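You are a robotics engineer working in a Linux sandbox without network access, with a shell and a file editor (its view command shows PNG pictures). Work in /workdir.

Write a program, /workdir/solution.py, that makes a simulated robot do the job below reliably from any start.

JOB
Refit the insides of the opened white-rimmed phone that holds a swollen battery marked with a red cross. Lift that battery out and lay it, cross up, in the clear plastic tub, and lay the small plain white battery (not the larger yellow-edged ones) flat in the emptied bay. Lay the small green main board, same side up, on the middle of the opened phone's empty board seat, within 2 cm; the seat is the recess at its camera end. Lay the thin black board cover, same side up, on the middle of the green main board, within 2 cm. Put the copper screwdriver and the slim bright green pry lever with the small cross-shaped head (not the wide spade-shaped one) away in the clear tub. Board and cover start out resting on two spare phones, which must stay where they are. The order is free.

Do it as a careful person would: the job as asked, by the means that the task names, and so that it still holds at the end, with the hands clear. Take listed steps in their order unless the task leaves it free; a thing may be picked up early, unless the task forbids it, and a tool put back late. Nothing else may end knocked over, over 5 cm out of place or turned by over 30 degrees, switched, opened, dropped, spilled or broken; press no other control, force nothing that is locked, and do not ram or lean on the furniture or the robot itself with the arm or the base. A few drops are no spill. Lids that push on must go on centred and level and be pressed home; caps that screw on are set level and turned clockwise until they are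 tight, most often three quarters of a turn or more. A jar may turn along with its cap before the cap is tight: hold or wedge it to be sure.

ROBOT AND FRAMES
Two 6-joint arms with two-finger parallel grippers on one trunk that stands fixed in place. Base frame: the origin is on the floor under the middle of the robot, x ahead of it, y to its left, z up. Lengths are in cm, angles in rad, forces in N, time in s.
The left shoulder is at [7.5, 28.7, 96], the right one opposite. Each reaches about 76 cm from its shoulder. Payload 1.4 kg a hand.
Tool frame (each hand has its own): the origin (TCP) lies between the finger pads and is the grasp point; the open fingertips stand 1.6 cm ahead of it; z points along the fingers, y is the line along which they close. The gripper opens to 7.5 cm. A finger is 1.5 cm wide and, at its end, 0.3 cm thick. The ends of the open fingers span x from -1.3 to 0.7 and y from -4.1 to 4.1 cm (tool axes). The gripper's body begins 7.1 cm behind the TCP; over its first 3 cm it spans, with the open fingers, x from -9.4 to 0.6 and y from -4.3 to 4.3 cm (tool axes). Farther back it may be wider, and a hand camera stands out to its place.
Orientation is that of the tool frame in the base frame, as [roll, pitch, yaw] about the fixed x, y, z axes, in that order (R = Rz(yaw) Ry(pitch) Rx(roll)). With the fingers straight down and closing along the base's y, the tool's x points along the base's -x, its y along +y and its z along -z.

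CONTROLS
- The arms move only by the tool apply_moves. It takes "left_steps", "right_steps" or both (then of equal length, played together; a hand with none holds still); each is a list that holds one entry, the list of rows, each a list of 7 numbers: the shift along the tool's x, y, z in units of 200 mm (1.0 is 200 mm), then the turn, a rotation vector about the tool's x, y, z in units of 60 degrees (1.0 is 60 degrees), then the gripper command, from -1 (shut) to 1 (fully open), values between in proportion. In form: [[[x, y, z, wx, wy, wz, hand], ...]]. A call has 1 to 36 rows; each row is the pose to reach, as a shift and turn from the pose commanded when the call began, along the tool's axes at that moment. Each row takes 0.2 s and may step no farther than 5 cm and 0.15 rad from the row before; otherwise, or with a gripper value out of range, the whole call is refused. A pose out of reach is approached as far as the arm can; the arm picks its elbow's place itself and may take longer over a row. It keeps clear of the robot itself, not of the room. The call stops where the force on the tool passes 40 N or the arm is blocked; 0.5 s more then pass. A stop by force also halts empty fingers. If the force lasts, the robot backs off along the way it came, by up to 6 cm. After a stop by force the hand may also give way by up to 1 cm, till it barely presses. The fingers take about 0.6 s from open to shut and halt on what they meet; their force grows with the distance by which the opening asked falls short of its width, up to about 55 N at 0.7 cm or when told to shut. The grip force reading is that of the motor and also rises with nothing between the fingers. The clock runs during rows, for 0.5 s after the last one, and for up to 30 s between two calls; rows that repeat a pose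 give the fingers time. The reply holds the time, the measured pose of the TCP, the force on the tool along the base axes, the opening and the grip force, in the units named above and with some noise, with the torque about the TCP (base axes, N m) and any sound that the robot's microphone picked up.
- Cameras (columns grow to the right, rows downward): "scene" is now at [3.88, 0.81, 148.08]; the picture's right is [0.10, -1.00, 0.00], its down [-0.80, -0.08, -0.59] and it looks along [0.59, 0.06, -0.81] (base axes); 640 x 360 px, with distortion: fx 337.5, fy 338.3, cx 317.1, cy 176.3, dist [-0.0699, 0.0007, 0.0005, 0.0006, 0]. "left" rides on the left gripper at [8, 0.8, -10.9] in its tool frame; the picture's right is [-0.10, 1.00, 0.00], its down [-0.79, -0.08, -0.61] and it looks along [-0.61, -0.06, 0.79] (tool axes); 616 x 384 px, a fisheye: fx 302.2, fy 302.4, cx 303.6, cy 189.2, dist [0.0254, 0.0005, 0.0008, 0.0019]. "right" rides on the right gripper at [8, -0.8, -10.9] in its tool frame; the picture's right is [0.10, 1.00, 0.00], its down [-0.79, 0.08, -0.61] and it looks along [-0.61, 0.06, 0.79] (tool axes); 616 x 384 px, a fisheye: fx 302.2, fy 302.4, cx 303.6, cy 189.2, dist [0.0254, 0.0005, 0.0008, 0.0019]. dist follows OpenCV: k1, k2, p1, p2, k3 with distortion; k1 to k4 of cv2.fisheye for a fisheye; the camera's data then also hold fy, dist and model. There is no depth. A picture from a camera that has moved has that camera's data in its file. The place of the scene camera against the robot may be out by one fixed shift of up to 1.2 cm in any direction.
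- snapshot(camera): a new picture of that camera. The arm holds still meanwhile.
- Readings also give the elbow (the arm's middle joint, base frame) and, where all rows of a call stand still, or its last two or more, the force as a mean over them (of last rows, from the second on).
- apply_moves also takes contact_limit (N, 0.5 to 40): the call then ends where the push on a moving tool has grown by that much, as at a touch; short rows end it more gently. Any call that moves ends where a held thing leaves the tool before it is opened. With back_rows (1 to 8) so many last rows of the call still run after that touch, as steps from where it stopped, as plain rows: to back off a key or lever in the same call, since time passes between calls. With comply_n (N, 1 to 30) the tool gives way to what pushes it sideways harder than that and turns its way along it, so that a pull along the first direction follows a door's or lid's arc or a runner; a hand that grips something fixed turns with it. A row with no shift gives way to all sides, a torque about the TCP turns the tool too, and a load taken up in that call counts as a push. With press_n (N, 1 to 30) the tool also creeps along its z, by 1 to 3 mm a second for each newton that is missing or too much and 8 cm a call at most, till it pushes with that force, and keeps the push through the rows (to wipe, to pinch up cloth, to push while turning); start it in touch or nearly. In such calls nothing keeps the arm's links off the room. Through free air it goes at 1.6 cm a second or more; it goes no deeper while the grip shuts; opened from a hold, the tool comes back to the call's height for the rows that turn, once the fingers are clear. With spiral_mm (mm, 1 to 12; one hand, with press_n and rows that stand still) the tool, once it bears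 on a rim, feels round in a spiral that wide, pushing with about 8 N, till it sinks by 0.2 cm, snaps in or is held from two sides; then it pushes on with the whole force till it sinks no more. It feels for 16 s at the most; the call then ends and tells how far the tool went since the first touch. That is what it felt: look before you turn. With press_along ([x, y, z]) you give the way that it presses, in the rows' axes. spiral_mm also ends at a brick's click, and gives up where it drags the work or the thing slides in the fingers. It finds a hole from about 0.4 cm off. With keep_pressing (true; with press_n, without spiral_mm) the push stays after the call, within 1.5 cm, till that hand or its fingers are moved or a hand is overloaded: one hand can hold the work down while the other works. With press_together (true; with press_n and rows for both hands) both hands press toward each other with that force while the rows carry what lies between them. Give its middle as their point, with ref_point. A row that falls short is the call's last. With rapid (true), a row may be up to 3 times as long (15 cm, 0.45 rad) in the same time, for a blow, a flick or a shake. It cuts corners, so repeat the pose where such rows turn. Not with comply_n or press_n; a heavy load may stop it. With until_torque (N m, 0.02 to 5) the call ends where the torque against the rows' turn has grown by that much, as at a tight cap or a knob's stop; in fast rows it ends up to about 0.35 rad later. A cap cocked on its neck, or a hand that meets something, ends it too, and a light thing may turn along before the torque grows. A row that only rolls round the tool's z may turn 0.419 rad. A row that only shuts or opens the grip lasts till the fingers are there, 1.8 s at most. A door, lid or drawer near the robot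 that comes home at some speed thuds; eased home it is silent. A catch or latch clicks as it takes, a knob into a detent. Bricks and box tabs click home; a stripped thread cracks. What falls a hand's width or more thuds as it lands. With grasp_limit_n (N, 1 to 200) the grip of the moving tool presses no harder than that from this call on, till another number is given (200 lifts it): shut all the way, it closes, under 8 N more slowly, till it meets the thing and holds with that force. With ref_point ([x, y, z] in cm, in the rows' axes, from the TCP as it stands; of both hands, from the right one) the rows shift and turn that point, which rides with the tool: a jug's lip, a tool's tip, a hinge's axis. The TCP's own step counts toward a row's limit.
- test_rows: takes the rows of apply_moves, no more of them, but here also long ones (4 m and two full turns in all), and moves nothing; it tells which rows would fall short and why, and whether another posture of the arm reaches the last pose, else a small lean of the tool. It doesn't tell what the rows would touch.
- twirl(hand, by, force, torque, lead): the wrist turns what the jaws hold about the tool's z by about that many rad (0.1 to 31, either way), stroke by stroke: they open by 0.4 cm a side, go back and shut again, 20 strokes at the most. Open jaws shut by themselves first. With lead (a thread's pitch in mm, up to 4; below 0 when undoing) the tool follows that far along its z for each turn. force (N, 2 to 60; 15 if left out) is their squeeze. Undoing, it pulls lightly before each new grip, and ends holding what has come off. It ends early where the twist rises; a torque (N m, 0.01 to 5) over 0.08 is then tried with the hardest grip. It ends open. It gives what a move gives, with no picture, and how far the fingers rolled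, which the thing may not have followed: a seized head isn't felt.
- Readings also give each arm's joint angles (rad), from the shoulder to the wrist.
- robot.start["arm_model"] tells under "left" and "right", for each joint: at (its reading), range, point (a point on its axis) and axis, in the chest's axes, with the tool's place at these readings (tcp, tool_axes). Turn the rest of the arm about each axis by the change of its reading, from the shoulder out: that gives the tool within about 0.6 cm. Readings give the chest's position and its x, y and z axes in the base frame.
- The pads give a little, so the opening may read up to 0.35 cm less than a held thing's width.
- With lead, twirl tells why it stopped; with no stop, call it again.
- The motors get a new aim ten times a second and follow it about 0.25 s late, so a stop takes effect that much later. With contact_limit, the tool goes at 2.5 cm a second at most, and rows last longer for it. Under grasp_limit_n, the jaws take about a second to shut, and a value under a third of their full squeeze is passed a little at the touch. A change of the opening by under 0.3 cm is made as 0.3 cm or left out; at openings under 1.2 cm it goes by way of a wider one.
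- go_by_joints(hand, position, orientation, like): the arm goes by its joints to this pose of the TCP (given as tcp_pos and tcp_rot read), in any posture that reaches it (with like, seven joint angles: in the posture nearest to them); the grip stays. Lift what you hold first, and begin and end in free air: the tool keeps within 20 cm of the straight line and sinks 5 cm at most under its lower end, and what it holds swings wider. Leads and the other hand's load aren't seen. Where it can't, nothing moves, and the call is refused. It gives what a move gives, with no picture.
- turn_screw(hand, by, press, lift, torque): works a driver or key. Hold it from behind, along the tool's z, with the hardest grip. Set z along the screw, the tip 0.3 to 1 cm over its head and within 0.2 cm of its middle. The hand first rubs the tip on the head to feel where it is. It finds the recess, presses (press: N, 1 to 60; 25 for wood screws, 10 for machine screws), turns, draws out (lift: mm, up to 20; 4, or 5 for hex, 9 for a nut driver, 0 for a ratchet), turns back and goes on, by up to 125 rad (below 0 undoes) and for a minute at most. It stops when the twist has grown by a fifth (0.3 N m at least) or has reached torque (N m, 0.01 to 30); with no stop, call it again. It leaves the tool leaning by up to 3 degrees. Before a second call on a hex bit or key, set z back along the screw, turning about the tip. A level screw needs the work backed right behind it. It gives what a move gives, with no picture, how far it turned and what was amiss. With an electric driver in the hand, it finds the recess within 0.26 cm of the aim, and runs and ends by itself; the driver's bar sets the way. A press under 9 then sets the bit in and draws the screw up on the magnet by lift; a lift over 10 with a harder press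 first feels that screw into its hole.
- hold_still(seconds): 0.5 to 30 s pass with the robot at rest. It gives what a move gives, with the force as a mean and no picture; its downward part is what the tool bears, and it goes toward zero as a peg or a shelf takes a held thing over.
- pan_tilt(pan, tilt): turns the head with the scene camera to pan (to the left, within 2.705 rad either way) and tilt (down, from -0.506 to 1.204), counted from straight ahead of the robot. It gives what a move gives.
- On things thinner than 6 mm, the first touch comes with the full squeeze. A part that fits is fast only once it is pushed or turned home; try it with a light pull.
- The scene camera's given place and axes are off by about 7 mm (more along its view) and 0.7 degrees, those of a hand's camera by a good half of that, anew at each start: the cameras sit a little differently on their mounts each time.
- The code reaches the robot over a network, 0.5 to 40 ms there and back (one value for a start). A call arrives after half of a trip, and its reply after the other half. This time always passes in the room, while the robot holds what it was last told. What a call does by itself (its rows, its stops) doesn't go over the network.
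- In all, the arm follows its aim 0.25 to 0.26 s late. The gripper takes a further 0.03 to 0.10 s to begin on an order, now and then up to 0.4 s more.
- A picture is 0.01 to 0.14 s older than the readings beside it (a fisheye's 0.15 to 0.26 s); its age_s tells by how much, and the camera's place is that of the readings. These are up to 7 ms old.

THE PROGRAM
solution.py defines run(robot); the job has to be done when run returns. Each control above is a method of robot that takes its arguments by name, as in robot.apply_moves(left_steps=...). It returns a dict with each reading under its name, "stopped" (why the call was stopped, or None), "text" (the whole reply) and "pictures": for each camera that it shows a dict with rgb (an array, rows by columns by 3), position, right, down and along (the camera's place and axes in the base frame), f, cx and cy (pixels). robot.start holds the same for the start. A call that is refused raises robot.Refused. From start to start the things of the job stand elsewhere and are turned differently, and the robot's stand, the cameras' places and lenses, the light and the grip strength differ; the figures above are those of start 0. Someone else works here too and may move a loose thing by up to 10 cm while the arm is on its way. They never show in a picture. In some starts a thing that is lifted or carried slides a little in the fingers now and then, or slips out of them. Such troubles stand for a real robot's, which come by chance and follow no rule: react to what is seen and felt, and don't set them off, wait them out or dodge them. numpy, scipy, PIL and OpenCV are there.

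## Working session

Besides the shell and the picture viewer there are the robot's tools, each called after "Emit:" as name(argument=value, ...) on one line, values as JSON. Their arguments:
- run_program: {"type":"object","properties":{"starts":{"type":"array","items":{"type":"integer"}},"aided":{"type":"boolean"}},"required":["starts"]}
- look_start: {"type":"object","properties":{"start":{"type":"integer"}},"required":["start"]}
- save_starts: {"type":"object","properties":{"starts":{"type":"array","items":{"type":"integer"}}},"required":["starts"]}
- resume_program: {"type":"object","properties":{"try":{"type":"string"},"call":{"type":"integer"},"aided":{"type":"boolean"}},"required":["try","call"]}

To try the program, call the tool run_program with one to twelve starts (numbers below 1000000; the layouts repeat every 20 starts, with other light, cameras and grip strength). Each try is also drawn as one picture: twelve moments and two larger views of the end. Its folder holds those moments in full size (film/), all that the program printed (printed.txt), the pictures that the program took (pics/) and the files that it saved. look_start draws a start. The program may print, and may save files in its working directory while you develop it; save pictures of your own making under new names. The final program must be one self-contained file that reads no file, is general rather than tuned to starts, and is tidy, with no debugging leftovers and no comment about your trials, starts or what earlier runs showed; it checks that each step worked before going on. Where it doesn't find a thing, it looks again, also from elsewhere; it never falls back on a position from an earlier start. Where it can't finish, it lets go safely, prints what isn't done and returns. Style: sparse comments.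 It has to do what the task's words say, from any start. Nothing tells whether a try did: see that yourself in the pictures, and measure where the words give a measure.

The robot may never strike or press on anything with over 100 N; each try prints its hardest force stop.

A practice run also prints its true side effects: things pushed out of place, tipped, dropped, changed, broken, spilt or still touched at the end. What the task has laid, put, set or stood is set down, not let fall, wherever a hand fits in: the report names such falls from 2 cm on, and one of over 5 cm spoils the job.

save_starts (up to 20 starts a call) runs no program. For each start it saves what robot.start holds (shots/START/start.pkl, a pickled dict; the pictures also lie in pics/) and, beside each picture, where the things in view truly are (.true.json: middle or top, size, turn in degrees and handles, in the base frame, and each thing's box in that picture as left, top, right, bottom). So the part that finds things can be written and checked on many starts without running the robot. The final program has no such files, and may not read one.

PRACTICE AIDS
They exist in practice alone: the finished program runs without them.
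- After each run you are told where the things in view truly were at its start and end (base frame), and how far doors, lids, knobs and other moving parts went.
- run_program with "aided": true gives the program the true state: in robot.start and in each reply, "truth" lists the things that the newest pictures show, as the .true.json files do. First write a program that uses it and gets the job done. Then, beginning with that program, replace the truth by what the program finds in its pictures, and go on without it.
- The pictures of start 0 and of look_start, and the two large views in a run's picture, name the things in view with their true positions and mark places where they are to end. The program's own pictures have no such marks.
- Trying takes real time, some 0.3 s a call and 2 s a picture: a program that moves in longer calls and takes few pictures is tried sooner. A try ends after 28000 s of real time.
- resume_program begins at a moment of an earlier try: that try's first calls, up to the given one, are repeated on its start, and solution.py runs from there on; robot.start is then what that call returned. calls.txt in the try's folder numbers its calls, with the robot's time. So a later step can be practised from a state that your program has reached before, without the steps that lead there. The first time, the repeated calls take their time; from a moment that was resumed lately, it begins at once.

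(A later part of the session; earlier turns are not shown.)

```bash
cd /workdir/dev; cat src/30_shapes.py
```

```text
# ---------------------------------------------------------------- recognising things

LIGHT, RED, YELLOW, BRIGHT, COPPERY = range(5)
CHANNELS = np.array([[0, 0.4, 0.6], [1, -1, 0], [0, 1, -1], [0.6, 0.3, 0.1]], np.float32)
WHITE, GREY, STEEL, GREEN, NO_GREEN, NO_RED, COPPER, NO_COPPER, DULL = range(9)


def ramp(x, low, high):
    return np.clip((x - low) / (high - low), 0, 1)


def copper(rgb):
    r, g, b = np.moveaxis(rgb, -1, 0)
    warmth = (g - b) / (abs(r - b) + 8)
    return ramp(warmth, 0.03, 0.22) * ramp(warmth, 0.64, 0.46) * ramp((r - b) / (r + 20), 0.12, 0.35)


def colour_classes(rgb):
    """How well each pixel fits each of the colours, from -1 to 1."""
    r, g, b = np.moveaxis(rgb, -1, 0)
    top, low = np.maximum(np.maximum(r, g), b), np.minimum(np.minimum(r, g), b)
    saturation, coppery = (top - low) / (top + 20), copper(rgb)
    green = ramp((g - np.maximum(r, b)) / (g + 20), 0.1, 0.28)
    return 2 * np.stack([
        ramp(saturation, 0.34, 0.2) * ramp(low, 45, 80),
        ramp(saturation, 0.4, 0.24) * ramp(top, 20, 45),
        ramp((top - low) / (top + 100), 0.32, 0.21) * ramp(low, 25, 45),
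        green, 1 - green,
        ramp((r - g) / (r + 20), 0.4, 0.2),
        coppery, 1 - coppery,
        ramp((np.maximum(r, g) - b) / (top + 30), 0.4, 0.22)], -1) - 1


def box(x0, x1, y0, y1):
    return [(x0, y0), (x1, y0), (x1, y1), (x0, y1), (x0, y0)]


def ring(x, y, radius, corners=8):
    turns = np.linspace(0, 2 * np.pi, corners + 1)
    return list(zip(x + radius * np.cos(turns), y + radius * np.sin(turns)))


def rounded(length, width, radius):
    path = [(sx * (length / 2 - radius) + radius * np.cos(a), sy * (width / 2 - radius) + radius * np.sin(a))
            for k, (sx, sy) in enumerate(((1, 1), (-1, 1), (-1, -1), (1, -1)))
            for a in (k + np.linspace(0, 1, 4)) * np.pi / 2]
    return path + path[:1]


def edge(path, z, channel, sign=1, foot=None, step=0.4, half=0.0):
    """Points of an edge whose channel is higher (sign 1) or lower on the path's left.

    Where the camera sees the wall under the edge, the edge shows at the height foot.
    """
    rows = []
    for a, b in zip(np.array(path[:-1], float), np.array(path[1:], float)):
        count = max(1, round(norm(b - a) / step))
        out = np.array([b[1] - a[1], a[0] - b[0]]) / norm(b - a)
        for t in (np.arange(count) + 0.5) / count:
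            rows.append([*(a + t * (b - a)), z, z if foot is None else foot, *out, channel, sign, half])
    return rows


def stroke(path, z, channel, width, sign=1, step=0.5):
    return [row for way in (path, path[::-1]) for row in edge(way, z, channel, sign, None, step, width / 2)]


def lattice(xs, ys):
    return [(x, y) for x in xs for y in ys]


class Shape:
    """The look of a thing, with the origin in the middle of its underside.

    Patches are (colour, height, points). The edges in the telltale channels have to show, however few they are.
    """

    def __init__(self, size, edges, patches=(), period=2 * np.pi, slack=0.1, telltale=()):
        self.size, self.period, self.slack, self.telltale = np.array(size), period, slack, telltale
        spots = [(x, y, z, colour, k) for k, (colour, z, points) in enumerate(patches) for x, y in points]
        edges, spots = np.array(edges), np.reshape(spots, (-1, 5))
        self.points, self.foot, self.half = edges[:, :3], edges[:, 3], edges[:, 8]
        self.out = np.c_[edges[:, 4:6], np.zeros(len(edges))]
        self.channel, self.sign = edges[:, 6].astype(int), edges[:, 7]
        self.spots, (self.colour, self.patch) = spots[:, :3], spots[:, 3:].T.astype(int)

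    def edges(self, pose, camera, finest):
        """Edge points and their outward directions; thin strokes are widened to finest."""
        points, out = pose(self.points), self.out @ pose.R.T
        wall = ((camera.p - points) * out).sum(1) > 0
        points += np.outer(wall * (self.foot - self.points[:, 2]), pose.R[:, 2])
        return points + out * np.where(self.half > 0, np.maximum(self.half, finest), 0)[:, None], out

    def solid(self, pose, margin=0.0):
        x, y = self.size[:2] / 2 + margin
        return pose([(a, b, z) for a in (-x, x) for b in (-y, y) for z in (0, self.size[2])])


def battery_edges(top, white_from):
    y, band = 2.89, 2.77
    return (edge([(band, -1.8), (band, y), (white_from, y)], top, LIGHT)
            + edge([(white_from, -y), (band, -y)], top, LIGHT)
            + stroke([(band + 0.21, -1.8), (band + 0.21, y)], top, YELLOW, 0.42, step=0.6))


AROUND_CROSS = [(-2.2, 0), (1.2, 0), (-0.4, 1.7), (-0.4, -1.7)] + lattice((-1.2, 0.4, 2.0), (-2.4, 2.4))
MARGINS = ([lattice(np.linspace(-2.6, 2.2, 6), [y]) for y in (-2.65, -2.4, -2.15, 2.15, 2.4, 2.65)]
           + [lattice([-2.95], np.linspace(-2.2, 2.2, 6))])
SHIELDS = [(-2.19, 0.31, -1.94, 0.27), (0.63, 2.55, -2.05, -0.25), (-0.17, 1.64, 0.69, 2.07)]
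LEVER_SIDE = [(4.9, 0), (4.4, 0.4), (4.15, 1.0), (3.5, 0.85), (3.3, 0.35), (-4.9, 0.35)]

PHONE_RIM = np.roll(rounded(14.8, 7.5, 1.05)[:-1], 8, axis=0)
EMPTY_SEAT = lattice((2.6, 3.8, 5, 6.2), (-2, 0, 2))
BAY = Frame((-1.87, -0.12, 0.35))
BAY_PLAY = 0.27
SEAT = Frame((4.54, 0, 0.32))
TUB_FILL = 1.7

SHAPES = {
    "loaded phone": Shape(
        (14.8, 7.5, 1.2),
        stroke(PHONE_RIM * (0.985, 0.97), 0.7, LIGHT, 0.25, step=0.8) + edge(PHONE_RIM, 0.7, RED, -1, foot=0.2)
        + edge([(-4.8, 2.7), (-4.8, -2.9)], 0.8, BRIGHT) + edge([(1.4, -2.9), (1.4, 2.7)], 0.8, BRIGHT),
        [(DULL, 0.5, EMPTY_SEAT), (WHITE, 1.0, AROUND_CROSS + BAY.p[:2])]),
    "phone": Shape(
        (14.8, 7.5, 0.75),
        edge(PHONE_RIM, 0.72, LIGHT, foot=0.15, step=0.5)
        + edge(box(-6.86, -5.76, 0.72, 2.24), 0.68, LIGHT, step=0.3)
        + edge([(-5.3, 3.5), (-5.3, 3.07), (-0.5, 3.07)], 0.72, LIGHT, step=0.3)
        + [row for y in (-3.05, -0.2, 3.05) for row in edge(ring(-6.47, y, 0.19, 6), 0.72, LIGHT)]
        + [row for x, y in lattice((2.05, 4.35, 6.62), (-3.05, 3.05))
           for row in edge(ring(x, y, 0.3, 6), 0.58, BRIGHT)],
        [(DULL, 0.7, lattice((-6.5, -3, 0, 3, 6), (-2.2, 0, 2.2)))]),
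    "tub": Shape(
        (17.4, 12.4, 4.0), stroke(rounded(17.0, 12.0, 1.9), 3.95, LIGHT, 0.5, step=0.8), period=np.pi, slack=0.17),
    "spare phone": Shape(
        (11.5, 6.0, 1.0), edge(rounded(11.4, 6.0, 0.7), 1.0, RED, -1, foot=0.5, step=0.5),
        [(DULL, 1.0, lattice((-5, -3, -1, 1, 3, 5), (-2.3, 0, 2.3)))], period=np.pi),
    "swollen battery": Shape(
        (6.5, 5.8, 0.8),
        battery_edges(0.44, -2.8) + edge([(-2.8, 2.9), (-2.8, -2.9)], 0.44, RED)
        + stroke([(-2.05, -1.65), (1.25, 1.65)], 0.8, RED, 0.25, step=0.3)
        + stroke([(-2.05, 1.65), (1.25, -1.65)], 0.8, RED, 0.25, step=0.3),
        [(WHITE, 0.7, AROUND_CROSS)]),
    "white battery": Shape(
        (6.5, 5.8, 0.4),
        battery_edges(0.4, -3.21) + edge([(-3.21, 2.9), (-3.21, -2.9)], 0.4, LIGHT)
        + edge(box(3.13, 3.5, -2.45, -2.08), 0.42, BRIGHT, -1, step=0.12),
        [(WHITE, 0.4, points) for points in [AROUND_CROSS] + MARGINS]
        + [(NO_RED, 0.4, [point]) for point in ring(-0.4, 0, 1.0, 24)]
        + [(NO_GREEN, 0.4, lattice([2.98], (-1.5, -0.2, 1.1, 2.4)))], telltale=(YELLOW, BRIGHT)),
    "main board": Shape(
        (5.4, 5.0, 0.2),
        edge(box(-2.7, 2.7, -2.5, 2.5), 0.1, RED, -1, foot=0.0, step=0.6)
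        + [row for shield in SHIELDS for row in edge(box(*shield), 0.19, BRIGHT, foot=0.12, step=0.3)],
        [(GREY, 0.2, [((x0 + x1) / 2 + a, (y0 + y1) / 2 + b) for x0, x1, y0, y1 in SHIELDS
                      for a, b in lattice((-0.5, 0, 0.5), (-0.35, 0.35))]),
         (DULL, 0.1, lattice((-2.2, 0, 2.2), (-2, 0, 2)))]),
    "board cover": Shape(
        (5.4, 6.9, 0.15),
        edge(ring(0, 0, 0.88, 6), 0.13, LIGHT, step=0.22)
        + edge([(2.4, 3.45), (-2.4, 3.45)], 0.1, LIGHT, -1, foot=0.0, step=0.6)
        + edge([(-2.4, -3.45), (2.4, -3.45)], 0.1, LIGHT, -1, foot=0.0, step=0.6)
        + stroke([(-1.55, -1.18), (1.28, -1.18), (1.28, 1.18), (-1.55, 1.18)], 0.12, LIGHT, 0.08, step=1.0)
        + stroke([(0.4, 2.6), (-1.55, 2.6), (-1.55, -2.6), (0.7, -2.6)], 0.12, LIGHT, 0.08, step=1.0)
        + stroke([(2.2, -1.7), (2.2, -0.3)], 0.15, LIGHT, 0.58, step=0.35)
        + edge(box(-2.47, -2.13, 0.9, 1.3), 0.15, LIGHT, step=0.2)
        + edge(box(0.55, 1.27, 1.95, 2.36), 0.15, LIGHT, step=0.3)
        + edge(ring(1.92, 1.78, 0.46), 0.15, LIGHT),
        [(DULL, 0.1, lattice((-2, -0.7, 0.7, 2), (-3, -1.6, 1.6, 3)))]),
    "screwdriver": Shape(
        (11.5, 0.75, 0.75),
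        stroke([(-5.6, 0), (1.0, 0)], 0.33, COPPERY, 0.8, step=0.35)
        + stroke([(1.5, 0), (3.3, 0)], 0.3, LIGHT, 0.52) + stroke([(3.9, 0), (5.3, 0)], 0.25, LIGHT, 0.27)
        + edge([(-5.75, 0.3), (-5.75, -0.3)], 0.45, COPPERY, step=0.12)
        + edge([(1.2, -0.25), (1.2, 0.25)], 0.5, COPPERY, step=0.1),
        [(COPPER, 0.4, lattice(np.linspace(-5.4, 0.7, 16), (-0.18, 0.18))),
         (NO_COPPER, 0.4, lattice(np.linspace(-5.4, 0.7, 6), (-0.75, 0.75)) + lattice((-7.5, -7, -6.5), (-0.1, 0.1))),
         (STEEL, 0.3, lattice(np.linspace(1.6, 4.2, 12), [0]))], slack=0.2, telltale=(LIGHT,)),
    "pry lever": Shape(
        (9.8, 1.9, 0.5),
        edge(LEVER_SIDE + [(x, -y) for x, y in LEVER_SIDE[::-1]], 0.3, RED, -1, foot=0.05),
        [(GREEN, 0.3, lattice(np.linspace(-4.5, 4.4, 20), [0]) + lattice((3.7, 4.0), (-0.55, 0.55)))]),
}


def gradients(rgb):
    """The gradient of each channel as a complex number of nearly unit length."""
    rgb = blur(rgb, 0.9)
    values = np.dstack([rgb @ CHANNELS.T, 0.3 * blur(copper(rgb), 0.9)])
    values[..., [LIGHT, BRIGHT]] = np.log(values[..., [LIGHT, BRIGHT]] + 15)
    values[..., [RED, YELLOW]] *= 3 / (rgb.sum(-1, keepdims=True) + 60)
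    gx, gy = np.gradient(values, axis=(0, 1))
    slope = gx + 1j * gy
    return slope / np.hypot(abs(slope), 0.025)


def candidates(view, shape, low, high, z, yaws, count):
    """The best poses of a shape that lies flat at height z with its middle between low and high."""
    middle = np.r_[(np.asarray(low) + high) / 2, z]
    cell = float(np.clip(1.0 * norm(middle - view.pose.p) / view.focal[0], 0.11, 0.22))
    radius = norm(shape.size[:2]) / 2
    if yaws is None:
        yaws = (0, shape.period)
    level = z + np.median(shape.points[:, 2])
    border = int(radius / cell) + 14
    grid = plane_grid(low - border * cell, high + (border + 1) * cell, cell, level)
    pixels = view.project(grid)
    rgb, shown = sample(blur(view.rgb, 0.7) if view.fisheye else view.rgb, pixels), view.shows(pixels)
    slope = gradients(rgb)
    classes = np.moveaxis(colour_classes(rgb) * shown[..., None], -1, 0).astype(np.float32, order="C")
    ways = np.exp(2j * np.pi * np.arange(24) / 24).astype(np.complex64)
    maps = {}
    for channel in set(shape.channel):
        for k, way in enumerate(ways):
            along = (-slope[..., channel] / way).real * shown
            maps[channel, k] = (along * abs(along)).astype(np.float32)
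    rows, cols = np.array(shown.shape) - 2 * border
    ray = middle - view.pose.p

    def cells(points):
        flat = points[:, :2] + np.outer(level - points[:, 2], ray[:2] / ray[2]) - middle[:2]
        return np.clip(np.round(flat / cell).astype(int) + border, 0, 2 * border)

    found = []
    for yaw in np.arange(yaws[0], yaws[1] + 1e-6, min(1.6 * cell / radius, 0.12)):
        pose = lying(*middle, yaw)
        points, out = shape.edges(pose, view.pose, 1.2 * cell)
        turn = np.round(np.arctan2(out[:, 1] * shape.sign, out[:, 0] * shape.sign) * 12 / np.pi).astype(int) % 24
        layers = [maps[key] for key in zip(shape.channel, turn)] + [classes[c] for c in shape.colour]
        total = np.zeros((rows, cols), np.float32)
        for layer, (i, j) in zip(layers, cells(np.vstack([points, pose(shape.spots)])).tolist()):
            total += layer[i:i + rows, j:j + cols]
        for _ in range(2):
            i, j = np.unravel_index(total.argmax(), total.shape)
            found.append((total[i, j], lying(*grid[i + border, j + border, :2], z, yaw)))
            total[max(i - 15, 0):i + 15, max(j - 15, 0):j + 15] = -1e3
    kept = []
    for _, pose in sorted(found, key=lambda item: -item[0]):
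        if all(norm(pose.p - k.p) > 1.0 or abs(wrap(pose.yaw - k.yaw, shape.period)) > 0.4 for k in kept):
            kept.append(pose)
            if len(kept) == count:
                break
    return kept


def edge_offsets(view, pixels, across, channel, sign, reach):
    """Distance in pixels from each point to the nearest fitting edge along across, and its strength."""
    steps = np.arange(-reach - 1.5, reach + 1.6, 0.5)
    along = across[:, ::-1] * (1, -1)
    line = pixels[:, None] + steps[:, None] * across[:, None]
    rgb = sum(sample(view.rgb, line + k * along[:, None]) for k in (-1, 0, 1)) / 3
    index = np.arange(len(pixels))
    values = np.dstack([rgb @ CHANNELS.T / (rgb.mean((1, 2), keepdims=True) + 25), 0.3 * copper(rgb)])
    values = values[index, :, channel] * sign[:, None]
    response = (values[:, :-4] + values[:, 1:-3] - values[:, 3:-1] - values[:, 4:]) / 2
    steps = steps[2:-2]
    best = 1 + (response * (1 - 0.5 * (steps / (reach + 1)) ** 2))[:, 1:-1].argmax(1)
    a, b, c = (response[index, best + k] for k in (-1, 0, 1))
    peak = (b >= a) & (b >= c) & (b > 0)
    offset = steps[best] + peak * 0.25 * (c - a) / np.maximum(2 * b - a - c, 1e-6)
    return offset, peak * b ** 2 / (b ** 2 + 0.08 ** 2)


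def stiffness(pose, leeway):
    axes = np.kron(np.eye(2), pose.R) / leeway
    return axes @ axes.T


def pixel_rates(view, camera, points, across, centre):
    """How far points move along across in the picture as they shift and turn about a centre."""
    moves = [np.broadcast_to(axis, points.shape) for axis in np.eye(3)]
    moves += [np.cross(axis, points - centre) for axis in np.eye(3)]
    shifts = view.project(points + 1e-3 * np.array(moves), camera) - view.project(points, camera)
    return 1e3 * (shifts * across).sum(-1).T


class Sighting:
    """A shape fitted to one picture; leeway is how far it may stray along and about its own axes."""

    FLAT = (1, 1, 1e-4, 1e-5, 1e-5, 0.3)
    LEVEL = (1, 1, 0.5, 1e-5, 1e-5, 0.3)
    LOOSE = (1, 1, 0.5, 0.1, 0.1, 0.3)

    def __init__(self, view, shape, pose, leeway=FLAT):
        self.view, self.shape, self.pose = view, shape, pose
        prior = stiffness(pose, leeway)
        pixel = norm(pose.p - view.pose.p) / view.focal[0]
        for reach in (max(0.3 / pixel, 2), max(0.2 / pixel, 2), 2.5, 2, 2):
            points, across, offset, strength, shown = self.measure(pixel, reach)
            J = pixel_rates(view, view.pose, points, across, self.pose.p)
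            step = np.zeros(6)
            for scale in (reach, 0.5 * reach, 0.35 * reach):
                weight = strength * shown / (1 + ((offset - J @ step) / scale) ** 2) ** 2 / 0.7 ** 2
                pull = (J.T * weight) @ offset + prior @ self.pose.step_to(pose)
                step = np.linalg.solve((J.T * weight) @ J + prior, pull)
            self.pose = self.pose.nudged(step)
        slack = max(shape.slack / pixel, 1.5)
        _, _, offset, strength, shown = self.measure(pixel, slack + 0.5)
        self.marks, self.shown = strength * np.exp(-(offset / slack) ** 2) * shown, shown
        # The edges and each of the colours have to fit; what is hidden counts as doubtful.
        self.score = np.average(self.marks, weights=np.where(shown, 1, 0.1))
        telling = self.marks[shown & np.isin(shape.channel, shape.telltale)]
        self.score *= ramp((telling.sum() + 0.8) / (len(telling) + 2), 0.05, 0.35)
        self.score *= np.prod([self.colour_fit(colour) for colour in set(shape.colour)])
        self.seen = shown.mean()

    def colour_fit(self, colour):
        """How well the worst patch of this colour fits."""
        chosen = self.shape.colour == colour
        pixels, patch = self.view.project(self.pose(self.shape.spots[chosen])), self.shape.patch[chosen]
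        shown = self.view.shows(pixels)
        fit = (colour_classes(sample(self.view.rgb, pixels))[:, colour] + 1) / 2
        weight = np.where(shown, 1, 0.1)
        fit[~shown] = np.average(np.where(shown, fit, 0.5), weights=weight)
        return min(np.average(fit[patch == k], weights=weight[patch == k]) for k in set(patch))

    def measure(self, pixel, reach):
        points, out = self.shape.edges(self.pose, self.view.pose, pixel)
        pixels = self.view.project(points)
        along = self.view.project(points + 0.01 * np.cross(self.pose.R[:, 2], out)) - pixels
        across = along[:, ::-1] * (1, -1) / (norm(along)[:, None] + 1e-12)
        across *= np.sign(((self.view.project(points + 0.01 * out) - pixels) * across).sum(1))[:, None]
        offset, strength = edge_offsets(self.view, pixels, across, self.shape.channel, self.shape.sign, reach)
        return points, across, offset, strength, self.view.shows(pixels)


def search(view, shape, low, high, z, yaws=None, leeway=Sighting.FLAT, frame=Frame()):
    """Sightings of a shape that lies flat in this frame with its middle between low and high, best first."""
    local = copy(view)
    local.pose = frame.inverse() @ view.pose
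    eye, sight = local.pose.p[:2], 1.3 * (view.pose.p[2] - TABLE) + 14
    low, high = (np.clip(corner, eye - sight, eye + sight) for corner in (low, high))
    poses = candidates(local, shape, low, high, z, yaws, 3 if norm(high - low) < 20 else 8)
    return sorted((Sighting(view, shape, frame @ pose, leeway) for pose in poses), key=lambda s: -s.score)


FINGER_OUTLINE = np.array([(0.65, 2.28, -4.85), (0.65, 1.75, -3.59), (0.63, 0.75, -1.18), (0.61, 0.27, 1.6),
                           (0.53, 0.03, 1.62), (-0.61, 0.01, 1.5), (-2.17, 0.04, -0.35), (-4.72, 0.22, -3.14)])


def finger_edges(gap):
    points, ways = [], []
    for sign in (1, -1):
        corners = (FINGER_OUTLINE + (0, gap / 2, 0)) * (1, sign, 1)
        for a, b, count in zip(corners, corners[1:], (3, 6, 8, 2, 5, 6, 5)):
            points += [a + (k + 0.8) / (count + 0.6) * (b - a) for k in range(count)]
            ways += [sign * (b - a)] * count
    return np.array(points), np.array(ways)


def fit_mount(views, given):
    """The pose of a hand camera in its tool frame, from the outline of the fingers."""
    mount, prior = given, stiffness(given, (0.3, 0.3, 0.6, 0.005, 0.005, 0.005))
    for reach in (20, 14, 10, 6, 4, 2, 2):
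        rows = []
        for view in views:
            points, ways = finger_edges(view.gap)
            pixels = view.project(points, mount)
            along = view.project(points + 0.01 * ways, mount) - pixels
            across = along[:, ::-1] * (-1, 1) / norm(along)[:, None]
            found = edge_offsets(view, pixels, across, np.full(len(points), BRIGHT), -np.ones(len(points)), reach)
            rows.append(np.column_stack([*found, -pixel_rates(view, mount, points, across, mount.p)]))
        rows, step = np.vstack(rows), np.zeros(6)
        offset, strength, J = rows[:, 0], rows[:, 1], rows[:, 2:]
        for scale in (reach, 0.5 * reach, 0.25 * reach):
            weight = 8 * strength ** 2 / (1 + ((offset - J @ step) / scale) ** 2)
            step = np.linalg.solve((J.T * weight) @ J + prior, (J.T * weight) @ offset + prior @ mount.step_to(given))
        mount = mount.nudged(step)
    return mount


def gripper_solids(gap):
    """The fingers and the gripper's body as convex solids in the tool frame."""
    finger = np.array([(0.6, 0, 1.6), (0.6, 0.3, 1.6), (-0.8, 0, 1.6), (0.6, 2.7, -5), (0.6, 3, -7.2),
                       (0.6, 0, -7.2), (-8, 0, -6)]) + (0, gap / 2, 0)
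    body = [(x, y, z) for x in (0.6, -8) for y in (-7, -3, 0, 3, 7) for z in (-5.9, -11)]
    return [finger, finger * (1, -1, 1), np.array(body)]
```

```bash
cd /workdir/dev; cat src/40_arm.py
```

```text
# ---------------------------------------------------------------- the arms

def twists(axes, arms):
    return np.vstack([np.cross(axes, arms).T, axes.T])


class Chain:
    """The kinematics of one arm."""

    ELBOW, WRIST, STRAIGHT = 2, 3, 0.3

    def __init__(self, model, chest):
        self.used = norm(np.array(model["axis"])) > 0.5
        self.home, limits, points, axes = (np.array(model[k])[self.used] for k in ("at", "range", "point", "axis"))
        self.low, self.high = limits.T
        self.points, self.axes = chest(points), axes / norm(axes)[:, None] @ chest.R.T
        self.tool = chest @ Frame(model["tcp"], squared(model["tool_axes"]))

    def forward(self, q):
        """The tool's pose, the joints' axes and a point on each."""
        R, p, axes, points = np.eye(3), np.zeros(3), [], []
        for axis, point, angle in zip(self.axes, self.points, q - self.home):
            axes.append(R @ axis)
            points.append(R @ point + p)
            R = R @ rotation(axis * angle)
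            p = points[-1] - R @ point
        return Frame(p, R) @ self.tool, np.array(axes), np.array(points)

    def solve(self, pose, q=None):
        q = self.home if q is None else q
        scale = np.array([1, 1, 1, 20, 20, 20])
        for _ in range(20):
            tool, axes, points = self.forward(q)
            error = tool.step_to(pose) * scale
            if norm(error) < 0.004:
                return q
            J = twists(axes, tool.p - points) * scale[:, None]
            step = np.linalg.solve(J.T @ J + 0.1 * norm(error) * np.eye(6), J.T @ error)
            q = np.clip(q + step * min(1, 0.6 / abs(step).max()), self.low - 0.1, self.high + 0.1)
            q[self.ELBOW] = max(q[self.ELBOW], self.STRAIGHT)
        return None

    def room(self, q):
        """How far these joint angles are from the arm's limits."""
        if q is None:
            return -1.0
        # The straighter the elbow, the sooner the wrist stops bending.
        wrist = self.high[self.WRIST] - q[self.WRIST] - 0.11 / q[self.ELBOW]
        return min((q - self.low).min(), (self.high - q).min(), 0.3 * (q[self.ELBOW] - self.STRAIGHT), wrist)


class Drift:
    """A Kalman filter for the step from where the motors put a hand camera to where it truly is."""

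    JOINTS = [0.025] * 6
    TABLE_MAP = [0.8, 0.8, 0.5, 0.005, 0.005, 0.015]
    WANDER = np.array([0.25, 0.25, 0.25, 0.008, 0.008, 0.008])
    PLAY = np.array([0.06, 0.06, 0.06, 0.002, 0.002, 0.002])

    def __init__(self, chain):
        self.chain, self.q = chain, chain.home
        self.state = np.zeros(18)
        self.doubt = np.diag(np.r_[self.JOINTS, self.TABLE_MAP, self.WANDER] ** 2)

    def terms(self, q, camera):
        _, axes, points = self.chain.forward(q)
        H = np.c_[twists(axes, camera.p - points), np.eye(6, 3), twists(np.eye(3), camera.p - UP * TABLE), np.eye(6)]
        return H, np.r_[np.ones(12), np.full(6, np.exp(-norm(q - self.q)))]

    def apply(self, q, camera):
        H, keep = self.terms(q, camera)
        return camera.nudged(H @ (keep * self.state))

    def advance(self, q, camera):
        """Moves on to these joint angles and gives the covariance of the camera's pose."""
        H, keep = self.terms(q, camera)
        self.q, self.state, self.doubt = q, keep * self.state, self.doubt * np.outer(keep, keep)
        self.doubt[12:, 12:] += np.diag((1 - keep[-1] ** 2) * self.WANDER ** 2 + self.PLAY ** 2)
        return H @ self.doubt @ H.T

    def learn(self, camera, view):
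        H, _ = self.terms(self.q, camera)
        surprise = camera.step_to(view.pose) - H @ self.state
        self.doubt[12:, 12:] += view.jolt
        self.state += self.doubt @ H.T @ np.linalg.solve(H @ self.doubt @ H.T, surprise)
        self.doubt = np.linalg.inv(np.linalg.inv(self.doubt) + H.T @ view.certainty @ H)


class Arm:
    """One arm. Its methods take and give true poses of the tool."""

    # How far friction lets each joint trail its command.
    SLACK = np.array([3, 10, 2.5, 2, 4.5, 4.5]) * 1e-3

    def __init__(self, robot, side):
        self.robot, self.side = robot, side
        start = robot.start
        self.chain = Chain(start["arm_model"][side], Frame(start["chest position"], squared(start["chest axes"])))
        self.drift = Drift(self.chain)
        self.note(start)
        self.command, self.opening, self.load = self.q, FULL_GAP, None
        # After a stop the commanded pose is unknown (adrift) until the arm is parked.
        self.parked, self.adrift = False, True
        self.mount = self.reading.inverse() @ View(start["pictures"][side]).given

    def note(self, reply):
        turn = Rotation.from_euler("xyz", reply[self.side + "_tcp_rot"]).as_matrix()
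        self.reading = Frame(reply[self.side + "_tcp_pos"], turn)
        self.gap = reply[self.side + "_finger_gap"]
        angles = np.array(reply[self.side + "_joint angles"])[self.chain.used]
        q = self.chain.solve(self.reading, angles)
        self.q = angles if q is None else q

    def true_pose(self, q):
        return self.drift.apply(q, self.chain.forward(q)[0] @ self.mount) @ self.mount.inverse()

    @property
    def pose(self):
        return self.true_pose(self.q)

    def joints_for(self, pose, q=None):
        """The joint readings at which the tool truly has this pose, or None."""
        if q is None:
            q = self.chain.solve(pose.shifted(0.08 * (self.chain.points[0] - pose.p)))
        for _ in range(3):
            if q is not None:
                q = self.chain.solve(pose.nudged(self.true_pose(q).step_to(self.chain.forward(q)[0])), q)
        return q

    def reaches(self, pose, room):
        return self.chain.room(self.joints_for(pose)) > room

    def eased(self, pose):
        """The pose, leaning outward about the fingertips or drawn in as far as the reach demands."""
        tip = pose(TIP)
        outward = (tip - self.chain.points[0]) * (1, 1, 0)
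        outward /= norm(outward)
        for k in range(30):
            if self.reaches(pose, 0.05):
                return pose
            if k < 20 and -pose.R[2, 2] > np.cos(0.85):
                R = rotation(0.04 * np.cross(outward, UP)) @ pose.R
                pose = Frame(tip - R @ TIP, R)
            else:
                pose = pose.shifted(-outward)
        raise Failed(f"the {self.side} arm cannot reach {tip.round()}")

    def spaced(self, commands):
        """The commands, with more between those that lie too far apart for one row."""
        for a, b in zip([self.command] + commands, commands):
            step = self.chain.forward(a)[0].step_to(self.chain.forward(b)[0])
            yield from np.linspace(a, b, int(max(norm(step[:3]) / 4.8, norm(step[3:]) / 0.145)) + 2)[1:]

    def send(self, commands, **options):
        commands = list(self.spaced(commands))
        for first in range(0, len(commands), 36):
            part, origin = commands[first:first + 36], self.chain.forward(self.command)[0].inverse()
            steps = [origin @ self.chain.forward(q)[0] for q in part]
            grip = 2 * self.opening / FULL_GAP - 1
            rows = [np.r_[step.p / 20, rotvec(step.R) * 3 / np.pi, grip].tolist() for step in steps]
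            reply = self.robot.apply_moves(**{self.side + "_steps": [rows]}, **options)
            self.note(reply)
            self.command, self.parked = part[-1], False
            if reply["stopped"] or "out of reach" in reply["text"] or abs(self.q - self.command).max() > 0.2:
                self.command, self.adrift = self.q, True
                if "left the tool" in reply["text"]:
                    self.load = None
                raise Failed(f"the {self.side} arm stopped short: {reply['stopped']}")

    def path_to(self, poses, pace):
        """Joint angles row by row, with the tool on the straight way from pose to pose."""
        path = [self.q]
        for pose in poses:
            start, goal = path[-1], self.joints_for(pose)
            if self.chain.room(goal) < 0.02:
                raise Failed(f"the {self.side} arm cannot reach {pose.p.round()}")
            a, b = (self.chain.forward(q)[0].p for q in (start, goal))
            rows = int(max(1.5 * norm(b - a) / pace, norm(goal - start) / 0.085)) + 1
            for t in np.arange(1, rows + 1) / rows:
                t = 0.5 * t + 0.5 * t * t * (3 - 2 * t)
                q = start + t * (goal - start)
                tool = self.chain.forward(q)[0]
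                for share in (1, 0.5, 0):
                    straight = self.chain.solve(tool.shifted((a + t * (b - a) - tool.p) * (share, share, 1)), q)
                    if self.chain.room(straight) > 0.02:
                        q = straight
                        break
                path.append(q)
        return path[1:]

    def trailing(self, lag, step):
        return np.clip(lag - 3 * step, -self.SLACK, self.SLACK)

    def go(self, *poses, pace=4.0, rest=0):
        """Runs through these poses, leading each joint by what friction holds it back."""
        q, lag, commands = self.q, self.q - self.command, []
        for goal in self.path_to(poses, pace):
            q, lag = goal, self.trailing(lag, goal - q)
            commands.append(q - lag)
        self.send(commands + commands[-1:] * rest)

    def is_at(self, pose, within):
        return (abs(miss(self.pose, pose)) < within).all()

    def settle(self, pose, within):
        """Goes to a pose and corrects until each coordinate is within its tolerance."""
        if not self.is_at(pose, ROUGH):
            self.go(pose, pace=1.5, rest=3)
        goal, sag = self.path_to([pose], np.inf)[-1], 0.0
        for k in range(10):
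            if self.is_at(pose, within):
                break
            sag += (goal - self.q) / (k + 3)
            self.send([goal + sag - self.trailing(self.q + sag - self.command, goal - self.q)] * 4)

    def rise(self, height, pace=2.0, rest=0):
        self.go(self.eased(self.pose.shifted(UP * height)), pace=pace, rest=rest)

    def lower(self, goal, beyond, push=0.6):
        """Goes down over the goal until the hand stays behind its command by push."""
        for depth in np.arange(0.4, beyond + push + 0.6, 0.6):
            before = self.pose.p[2]
            self.go(goal.shifted(-UP * depth), pace=0.35, rest=2)
            trace("    lower", depth, miss(self.pose, goal) * DEG)
            if before - self.pose.p[2] < 0.15 and self.pose.p[2] > goal.p[2] - depth + push:
                break

    def set_fingers(self, opening, rows=3, **options):
        self.opening = float(np.clip(opening, 0, FULL_GAP))
        self.send([self.command] * rows, **options)

    def grip(self, force):
        for _ in range(4):
            before = self.gap
            self.set_fingers(0, grasp_limit_n=force)
            if before - self.gap < 0.06:
                break

    def release(self, by):
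        self.load = None
        for _ in range(4):
            self.set_fingers(self.gap + by)
            if self.gap > self.opening - 0.22:
                break
            # Fingers that spread against the walls of a recess would lift it along.
            trace("   WEDGED", self.gap, self.opening)
            self.set_fingers(self.gap)
            self.rise(0.35, pace=0.3)

    def park(self):
        if not self.parked:
            if self.pose(TIP)[2] < TABLE + 9:
                self.rise(TABLE + 10 - self.pose(TIP)[2], pace=4.0)
            sign = SIDE[self.side]
            pose = pointing((22, 44 * sign, 100), 0.3 * sign, 0)
            turn = Rotation.from_matrix(pose.R).as_euler("xyz")
            self.note(self.robot.go_by_joints(hand=self.side, position=pose.p.tolist(), orientation=turn.tolist()))
            self.command, self.parked, self.adrift = self.chain.solve(pose), True, False

    def picture(self):
        view = View(self.robot.snapshot(camera=self.side)["pictures"][self.side])
        view.q, view.gap = self.q, self.gap
        return view
```

```bash
cd /workdir/dev; cat src/50_bench.py; cat pr.py
```

```text
# ---------------------------------------------------------------- what lies where

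class Bench:
    """Keeps track of the things on the table, in the frame of the first scene picture."""

    START_HEIGHT = {"tub": 0, "white battery": 0, "main board": 1, "board cover": 1, "pry lever": 0}
    # The score from which a sighting in a hand picture is believed.
    SURE = {"phone": 0.45, "tub": 0.55, "swollen battery": 0.5, "white battery": 0.52,
            "main board": 0.45, "board cover": 0.48, "screwdriver": 0.4, "pry lever": 0.35}

    def __init__(self, robot):
        self.robot = robot
        self.arms = [Arm(robot, side) for side in SIDE]
        self.poses, self.carriers, self.seen_in, self.spares = {}, {}, {}, []
        self.cloth = self.area = None

    def solids(self):
        return ([SHAPES[name].solid(pose, 0.6) for name, pose in self.poses.items()]
                + [SHAPES["spare phone"].solid(pose, 0.8) for pose in self.spares])

    def ground(self, place):
        """Roughly the height at which something would lie at this place."""
        stands = [(self.poses["tub"], "tub", 1.4), (self.poses["phone"], "phone", 0.4)]
        stands += [(spare, "spare phone", 1.0) for spare in self.spares]
        return TABLE + max(top if depth_inside(place, pose, SHAPES[name].size) > 0 else 0.1 for pose, name, top in stands)

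    def scene(self):
        for arm in self.arms:
            arm.park()
        view = View(self.robot.snapshot(camera="scene")["pictures"]["scene"])
        if self.cloth:
            view.pose = view.given @ self.cloth.view.given.inverse() @ self.cloth.view.pose
        return view

    def locate(self, arm, view):
        """The view without the gripper, at the camera's true pose."""
        view = view.without(gripper_solids(view.gap), 4, arm.mount)
        camera = arm.chain.forward(view.q)[0] @ arm.mount
        doubt = arm.drift.advance(view.q, camera)
        guess = arm.drift.apply(view.q, camera)
        self.cloth.locate(view, self.solids(), guess, doubt)
        arm.drift.learn(camera, view)
        trace_view(self, arm, view, guess)
        return view

    def look(self, arm):
        return self.locate(arm, arm.picture())

    def travel(self, arm, goal, height=TABLE + 7, pace=4.0, detour=(0, 0, 0)):
        """Takes a hand to the goal, crossing the table with the fingertips at this height or above."""
        for other in self.arms:
            if other is not arm or arm.adrift:
                other.park()
        way = []
        if norm(miss(arm.pose, goal) * (1, 1, 0, 6, 6, 6)) > 2:
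            way = [arm.eased(pose.shifted(UP * max(height - pose(TIP)[2], 0))) for pose in (arm.pose, goal)]
            if norm(detour) > 1:
                halfway = arm.true_pose(np.mean([arm.joints_for(pose) for pose in way], axis=0))
                way.insert(1, arm.eased(halfway.shifted((way[0](TIP) + way[1](TIP)) / 2 + detour - halfway(TIP))))
        arm.go(*way, arm.eased(goal), pace=pace, rest=2)

    def survey(self):
        """Finds the things, and the true places of the cameras."""
        for pan, tilt in ((-0.1, 1.05), (0.3, 0.9), (-0.5, 0.9)):
            self.robot.pan_tilt(pan=pan, tilt=tilt)
            scene = self.scene()
            phone = search(scene, SHAPES["loaded phone"], (20, -40), (75, 40), TABLE)[0]
            if phone.score > 0.4:
                break
        else:
            raise Failed("the opened phone is not in sight")
        middle = phone.pose.p
        self.area = np.maximum(middle[:2] - (16, 48), (18, -65)), np.minimum(middle[:2] + (21, 40), (78, 65))
        self.poses.update({"phone": phone.pose, "swollen battery": phone.pose @ BAY})
        beside = scene.without(self.solids(), 1)
        for name, height in self.START_HEIGHT.items():
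            self.poses[name] = search(beside, SHAPES[name], *self.area, TABLE + height)[0].pose
        for name in ("main board", "board cover"):
            place = self.poses[name].p[:2]
            self.spares.append(search(scene, SHAPES["spare phone"], place - 5, place + 5, TABLE)[0].pose)
        self.cloth = Cloth(scene.without(self.solids(), 2), middle)
        views = self.calibrate([shot for arm in self.arms for shot in self.tour(arm)])
        # The screwdriver is too slim for the head's camera.
        self.poses["screwdriver"] = self.leads("screwdriver", views[-3:])[0].pose

    def tour(self, arm):
        """Pictures of the phone and of what lies on this arm's side of it."""
        sign, middle = SIDE[arm.side], self.poses["phone"].p
        for offset, yaw, opening in (((-2, 15 * sign, 13), 0.0, FULL_GAP), ((-4, 11 * sign, 9), -0.5 * sign, 2.5),
                                     ((-1, 0, 6.5), 0.0, FULL_GAP)):
            arm.opening = opening
            with suppress(Failed):
                self.travel(arm, pointing(middle + offset, yaw, 0))
            yield arm, arm.picture()

    def calibrate(self, shots):
        for arm in self.arms:
            arm.mount = fit_mount([view for owner, view in shots if owner is arm], arm.mount)
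        views = [view for view in (self.locate(*shot) for shot in shots) if view.alike]
        self.cloth.level(views, self.solids())
        # The phone's known size tells the true height of the cameras.
        ratios, weights = [1.0], [0.012 ** -2]
        for view in views:
            phone, height = self.near(view, "phone", Sighting.LEVEL, TABLE), view.pose.p[2] - TABLE
            if phone.score > self.SURE["phone"] and phone.seen > 0.6:
                ratios.append((view.pose.p[2] - phone.pose.p[2]) / height)
                weights.append((0.003 * (norm(view.pose.p - phone.pose.p) / 18) ** 3 / phone.seen ** 2) ** -2)
        trace("scale", (np.array(ratios) - 1) * 100, 100 * np.array(weights) ** -0.5)
        self.cloth.rescale(np.average(ratios, weights=weights), self.poses["phone"].p)
        for arm in self.arms:
            arm.drift = Drift(arm.chain)
        return [self.locate(*shot) for shot in shots]

    def near(self, view, name, leeway, z, reach=1.5, turn=0.12):
        """The best sighting of a thing round the place where it was last seen."""
        shape, pose, merit = SHAPES[name], self.poses[name], partial(self.merit, name)
        yaws = pose.yaw + np.array([-1, 1]) * min(turn, shape.period / 2)
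        found = search(view, shape, pose.p[:2] - reach, pose.p[:2] + reach, z, yaws, leeway)
        best = max(*found, Sighting(view, shape, pose, leeway), key=merit)
        best = max(best, Sighting(view, shape, best.pose, leeway), key=merit)
        if name in PLATES and leeway == Sighting.LEVEL:
            tilted = Sighting(view, shape, Sighting(view, shape, best.pose, Sighting.LOOSE).pose, Sighting.LOOSE)
            if tilted.pose.tilt > 0.04 and merit(tilted) > max(1.2 * merit(best), self.SURE[name]):
                return tilted
        return best

    def merit(self, name, sighting):
        """The score, less if the thing would float."""
        pose = sighting.pose
        if any(arm.load for arm in self.arms) or name not in PLATES:
            return sighting.score
        return sighting.score * ramp(abs(pose.p[2] - self.ground(pose.p)) - 3 * pose.tilt, 2.9, 0.4)

    def note(self, name, pose):
        for rider, carrier in self.carriers.items():
            if carrier == name:
                self.poses[rider] = pose @ self.poses[name].inverse() @ self.poses[rider]
        self.poses[name] = pose

    def spot(self, view, name, trust=1.0, tracking=False):
        """Finds a thing in a hand picture, also if it has been moved, and notes its pose."""
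        leeway, sure, last = Sighting.LEVEL if name in PLATES else Sighting.FLAT, self.SURE[name], self.poses[name]
        z = self.ground(last.p) if name in PLATES + TOOLS else TABLE
        self.poses[name] = lying(*last.p[:2], last.p[2] if name in PLATES else z, last.yaw)
        found = self.near(view, name, leeway, z)
        trace_sighting(self, name, found, "near")
        score = self.merit(name, found)
        if score < (0.6 if tracking else 1.3) * sure:
            moved = self.near(view, name, leeway, z, 11, np.pi)
            trace_sighting(self, name, moved, "wide")
            if self.merit(name, moved) > max(sure, 1.1 * score) and (moved.seen > 0.75 or name not in PLATES + TOOLS):
                found, score = moved, moved.score
        if score < trust * sure:
            raise Lost(name)
        self.note(name, found.pose)
        self.seen_in[name] = view
        return found.pose

    def leads(self, name, views):
        """Where a thing might be, likeliest first."""
        found = [sighting for view in views for sighting in search(view, SHAPES[name], *self.area, TABLE + 0.3)]
        work = self.poses["phone"].p
        found.sort(key=lambda sighting: 0.005 * norm(sighting.pose.p - work) - self.merit(name, sighting))
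        return [a for i, a in enumerate(found) if all(norm(a.pose.p - b.pose.p) > 4 for b in found[:i])]

    def inspect(self, place, yaw=0.0, height=9.0):
        """A picture of a place from above, by the nearer hand."""
        arm = min(self.arms, key=lambda arm: norm(place[:2] - arm.chain.points[0, :2]) + 6 * arm.parked)
        arm.opening = FULL_GAP
        self.travel(arm, pointing((*place[:2], TABLE + height), -yaw * SIDE[arm.side], 0))
        return self.look(arm)

    def find(self, name):
        """Looks for a lost thing: where it was, where the head sees its like, then all over the table."""
        def places():
            last = self.poses[name].p
            yield last, 0.0
            for lead in self.leads(name, [self.scene()])[:3]:
                yield lead.pose.p, 0.0
            yield last, 0.9
            for place in plane_grid(self.area[0] + 9, self.area[1] - 4, 16.0, TABLE).reshape(-1, 3):
                yield place, 0.0

        known = self.poses[name]
        for place, yaw in places():
            with suppress(Failed):
                view = self.inspect(place, yaw)
                self.poses[name] = lying(*place[:2], self.ground(place), known.yaw)
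                return self.spot(view, name)
            self.poses[name] = known
        raise Failed(f"the {name} is nowhere to be seen")


from lib import *
def propped(self, view, name):
    shape, tub, found = SHAPES[name], SHAPES["tub"].size, []
    for side, tilt in product(range(4), np.arange(-0.6, 1.3, 0.15)):
        out, half = tub[side % 2] / 2 - 0.2, tub[1 - side % 2] / 2
        rim = self.poses["tub"] @ lying(0, 0, 0, side * np.pi / 2) @ Frame((out, 0, tub[2]), rotation((0, tilt, 0)))
        if rim.inverse()(view.pose.p)[2] > 3:
            found += search(view, shape, (-4, -half), (4, half), 0, None, Sighting.LOOSE if name in PLATES else Sighting.FLAT, rim)
    return sorted(found,key=lambda s:-s.score)
if __name__=='__main__':
  for a in sys.argv[2:]:
    r,i=a.split(':');R=Run(r.replace('_','_start'));v=R.view(int(i));b=fake_bench(v);t=time.time();f=propped(b,v,sys.argv[1]);print(a,time.time()-t)
    for s in f[:4]:print('   ',round(s.score,2),round(s.seen,2),s.pose.p,np.degrees([s.pose.yaw,s.pose.tilt]),s.shape.solid(s.pose)[:,2].min())
```

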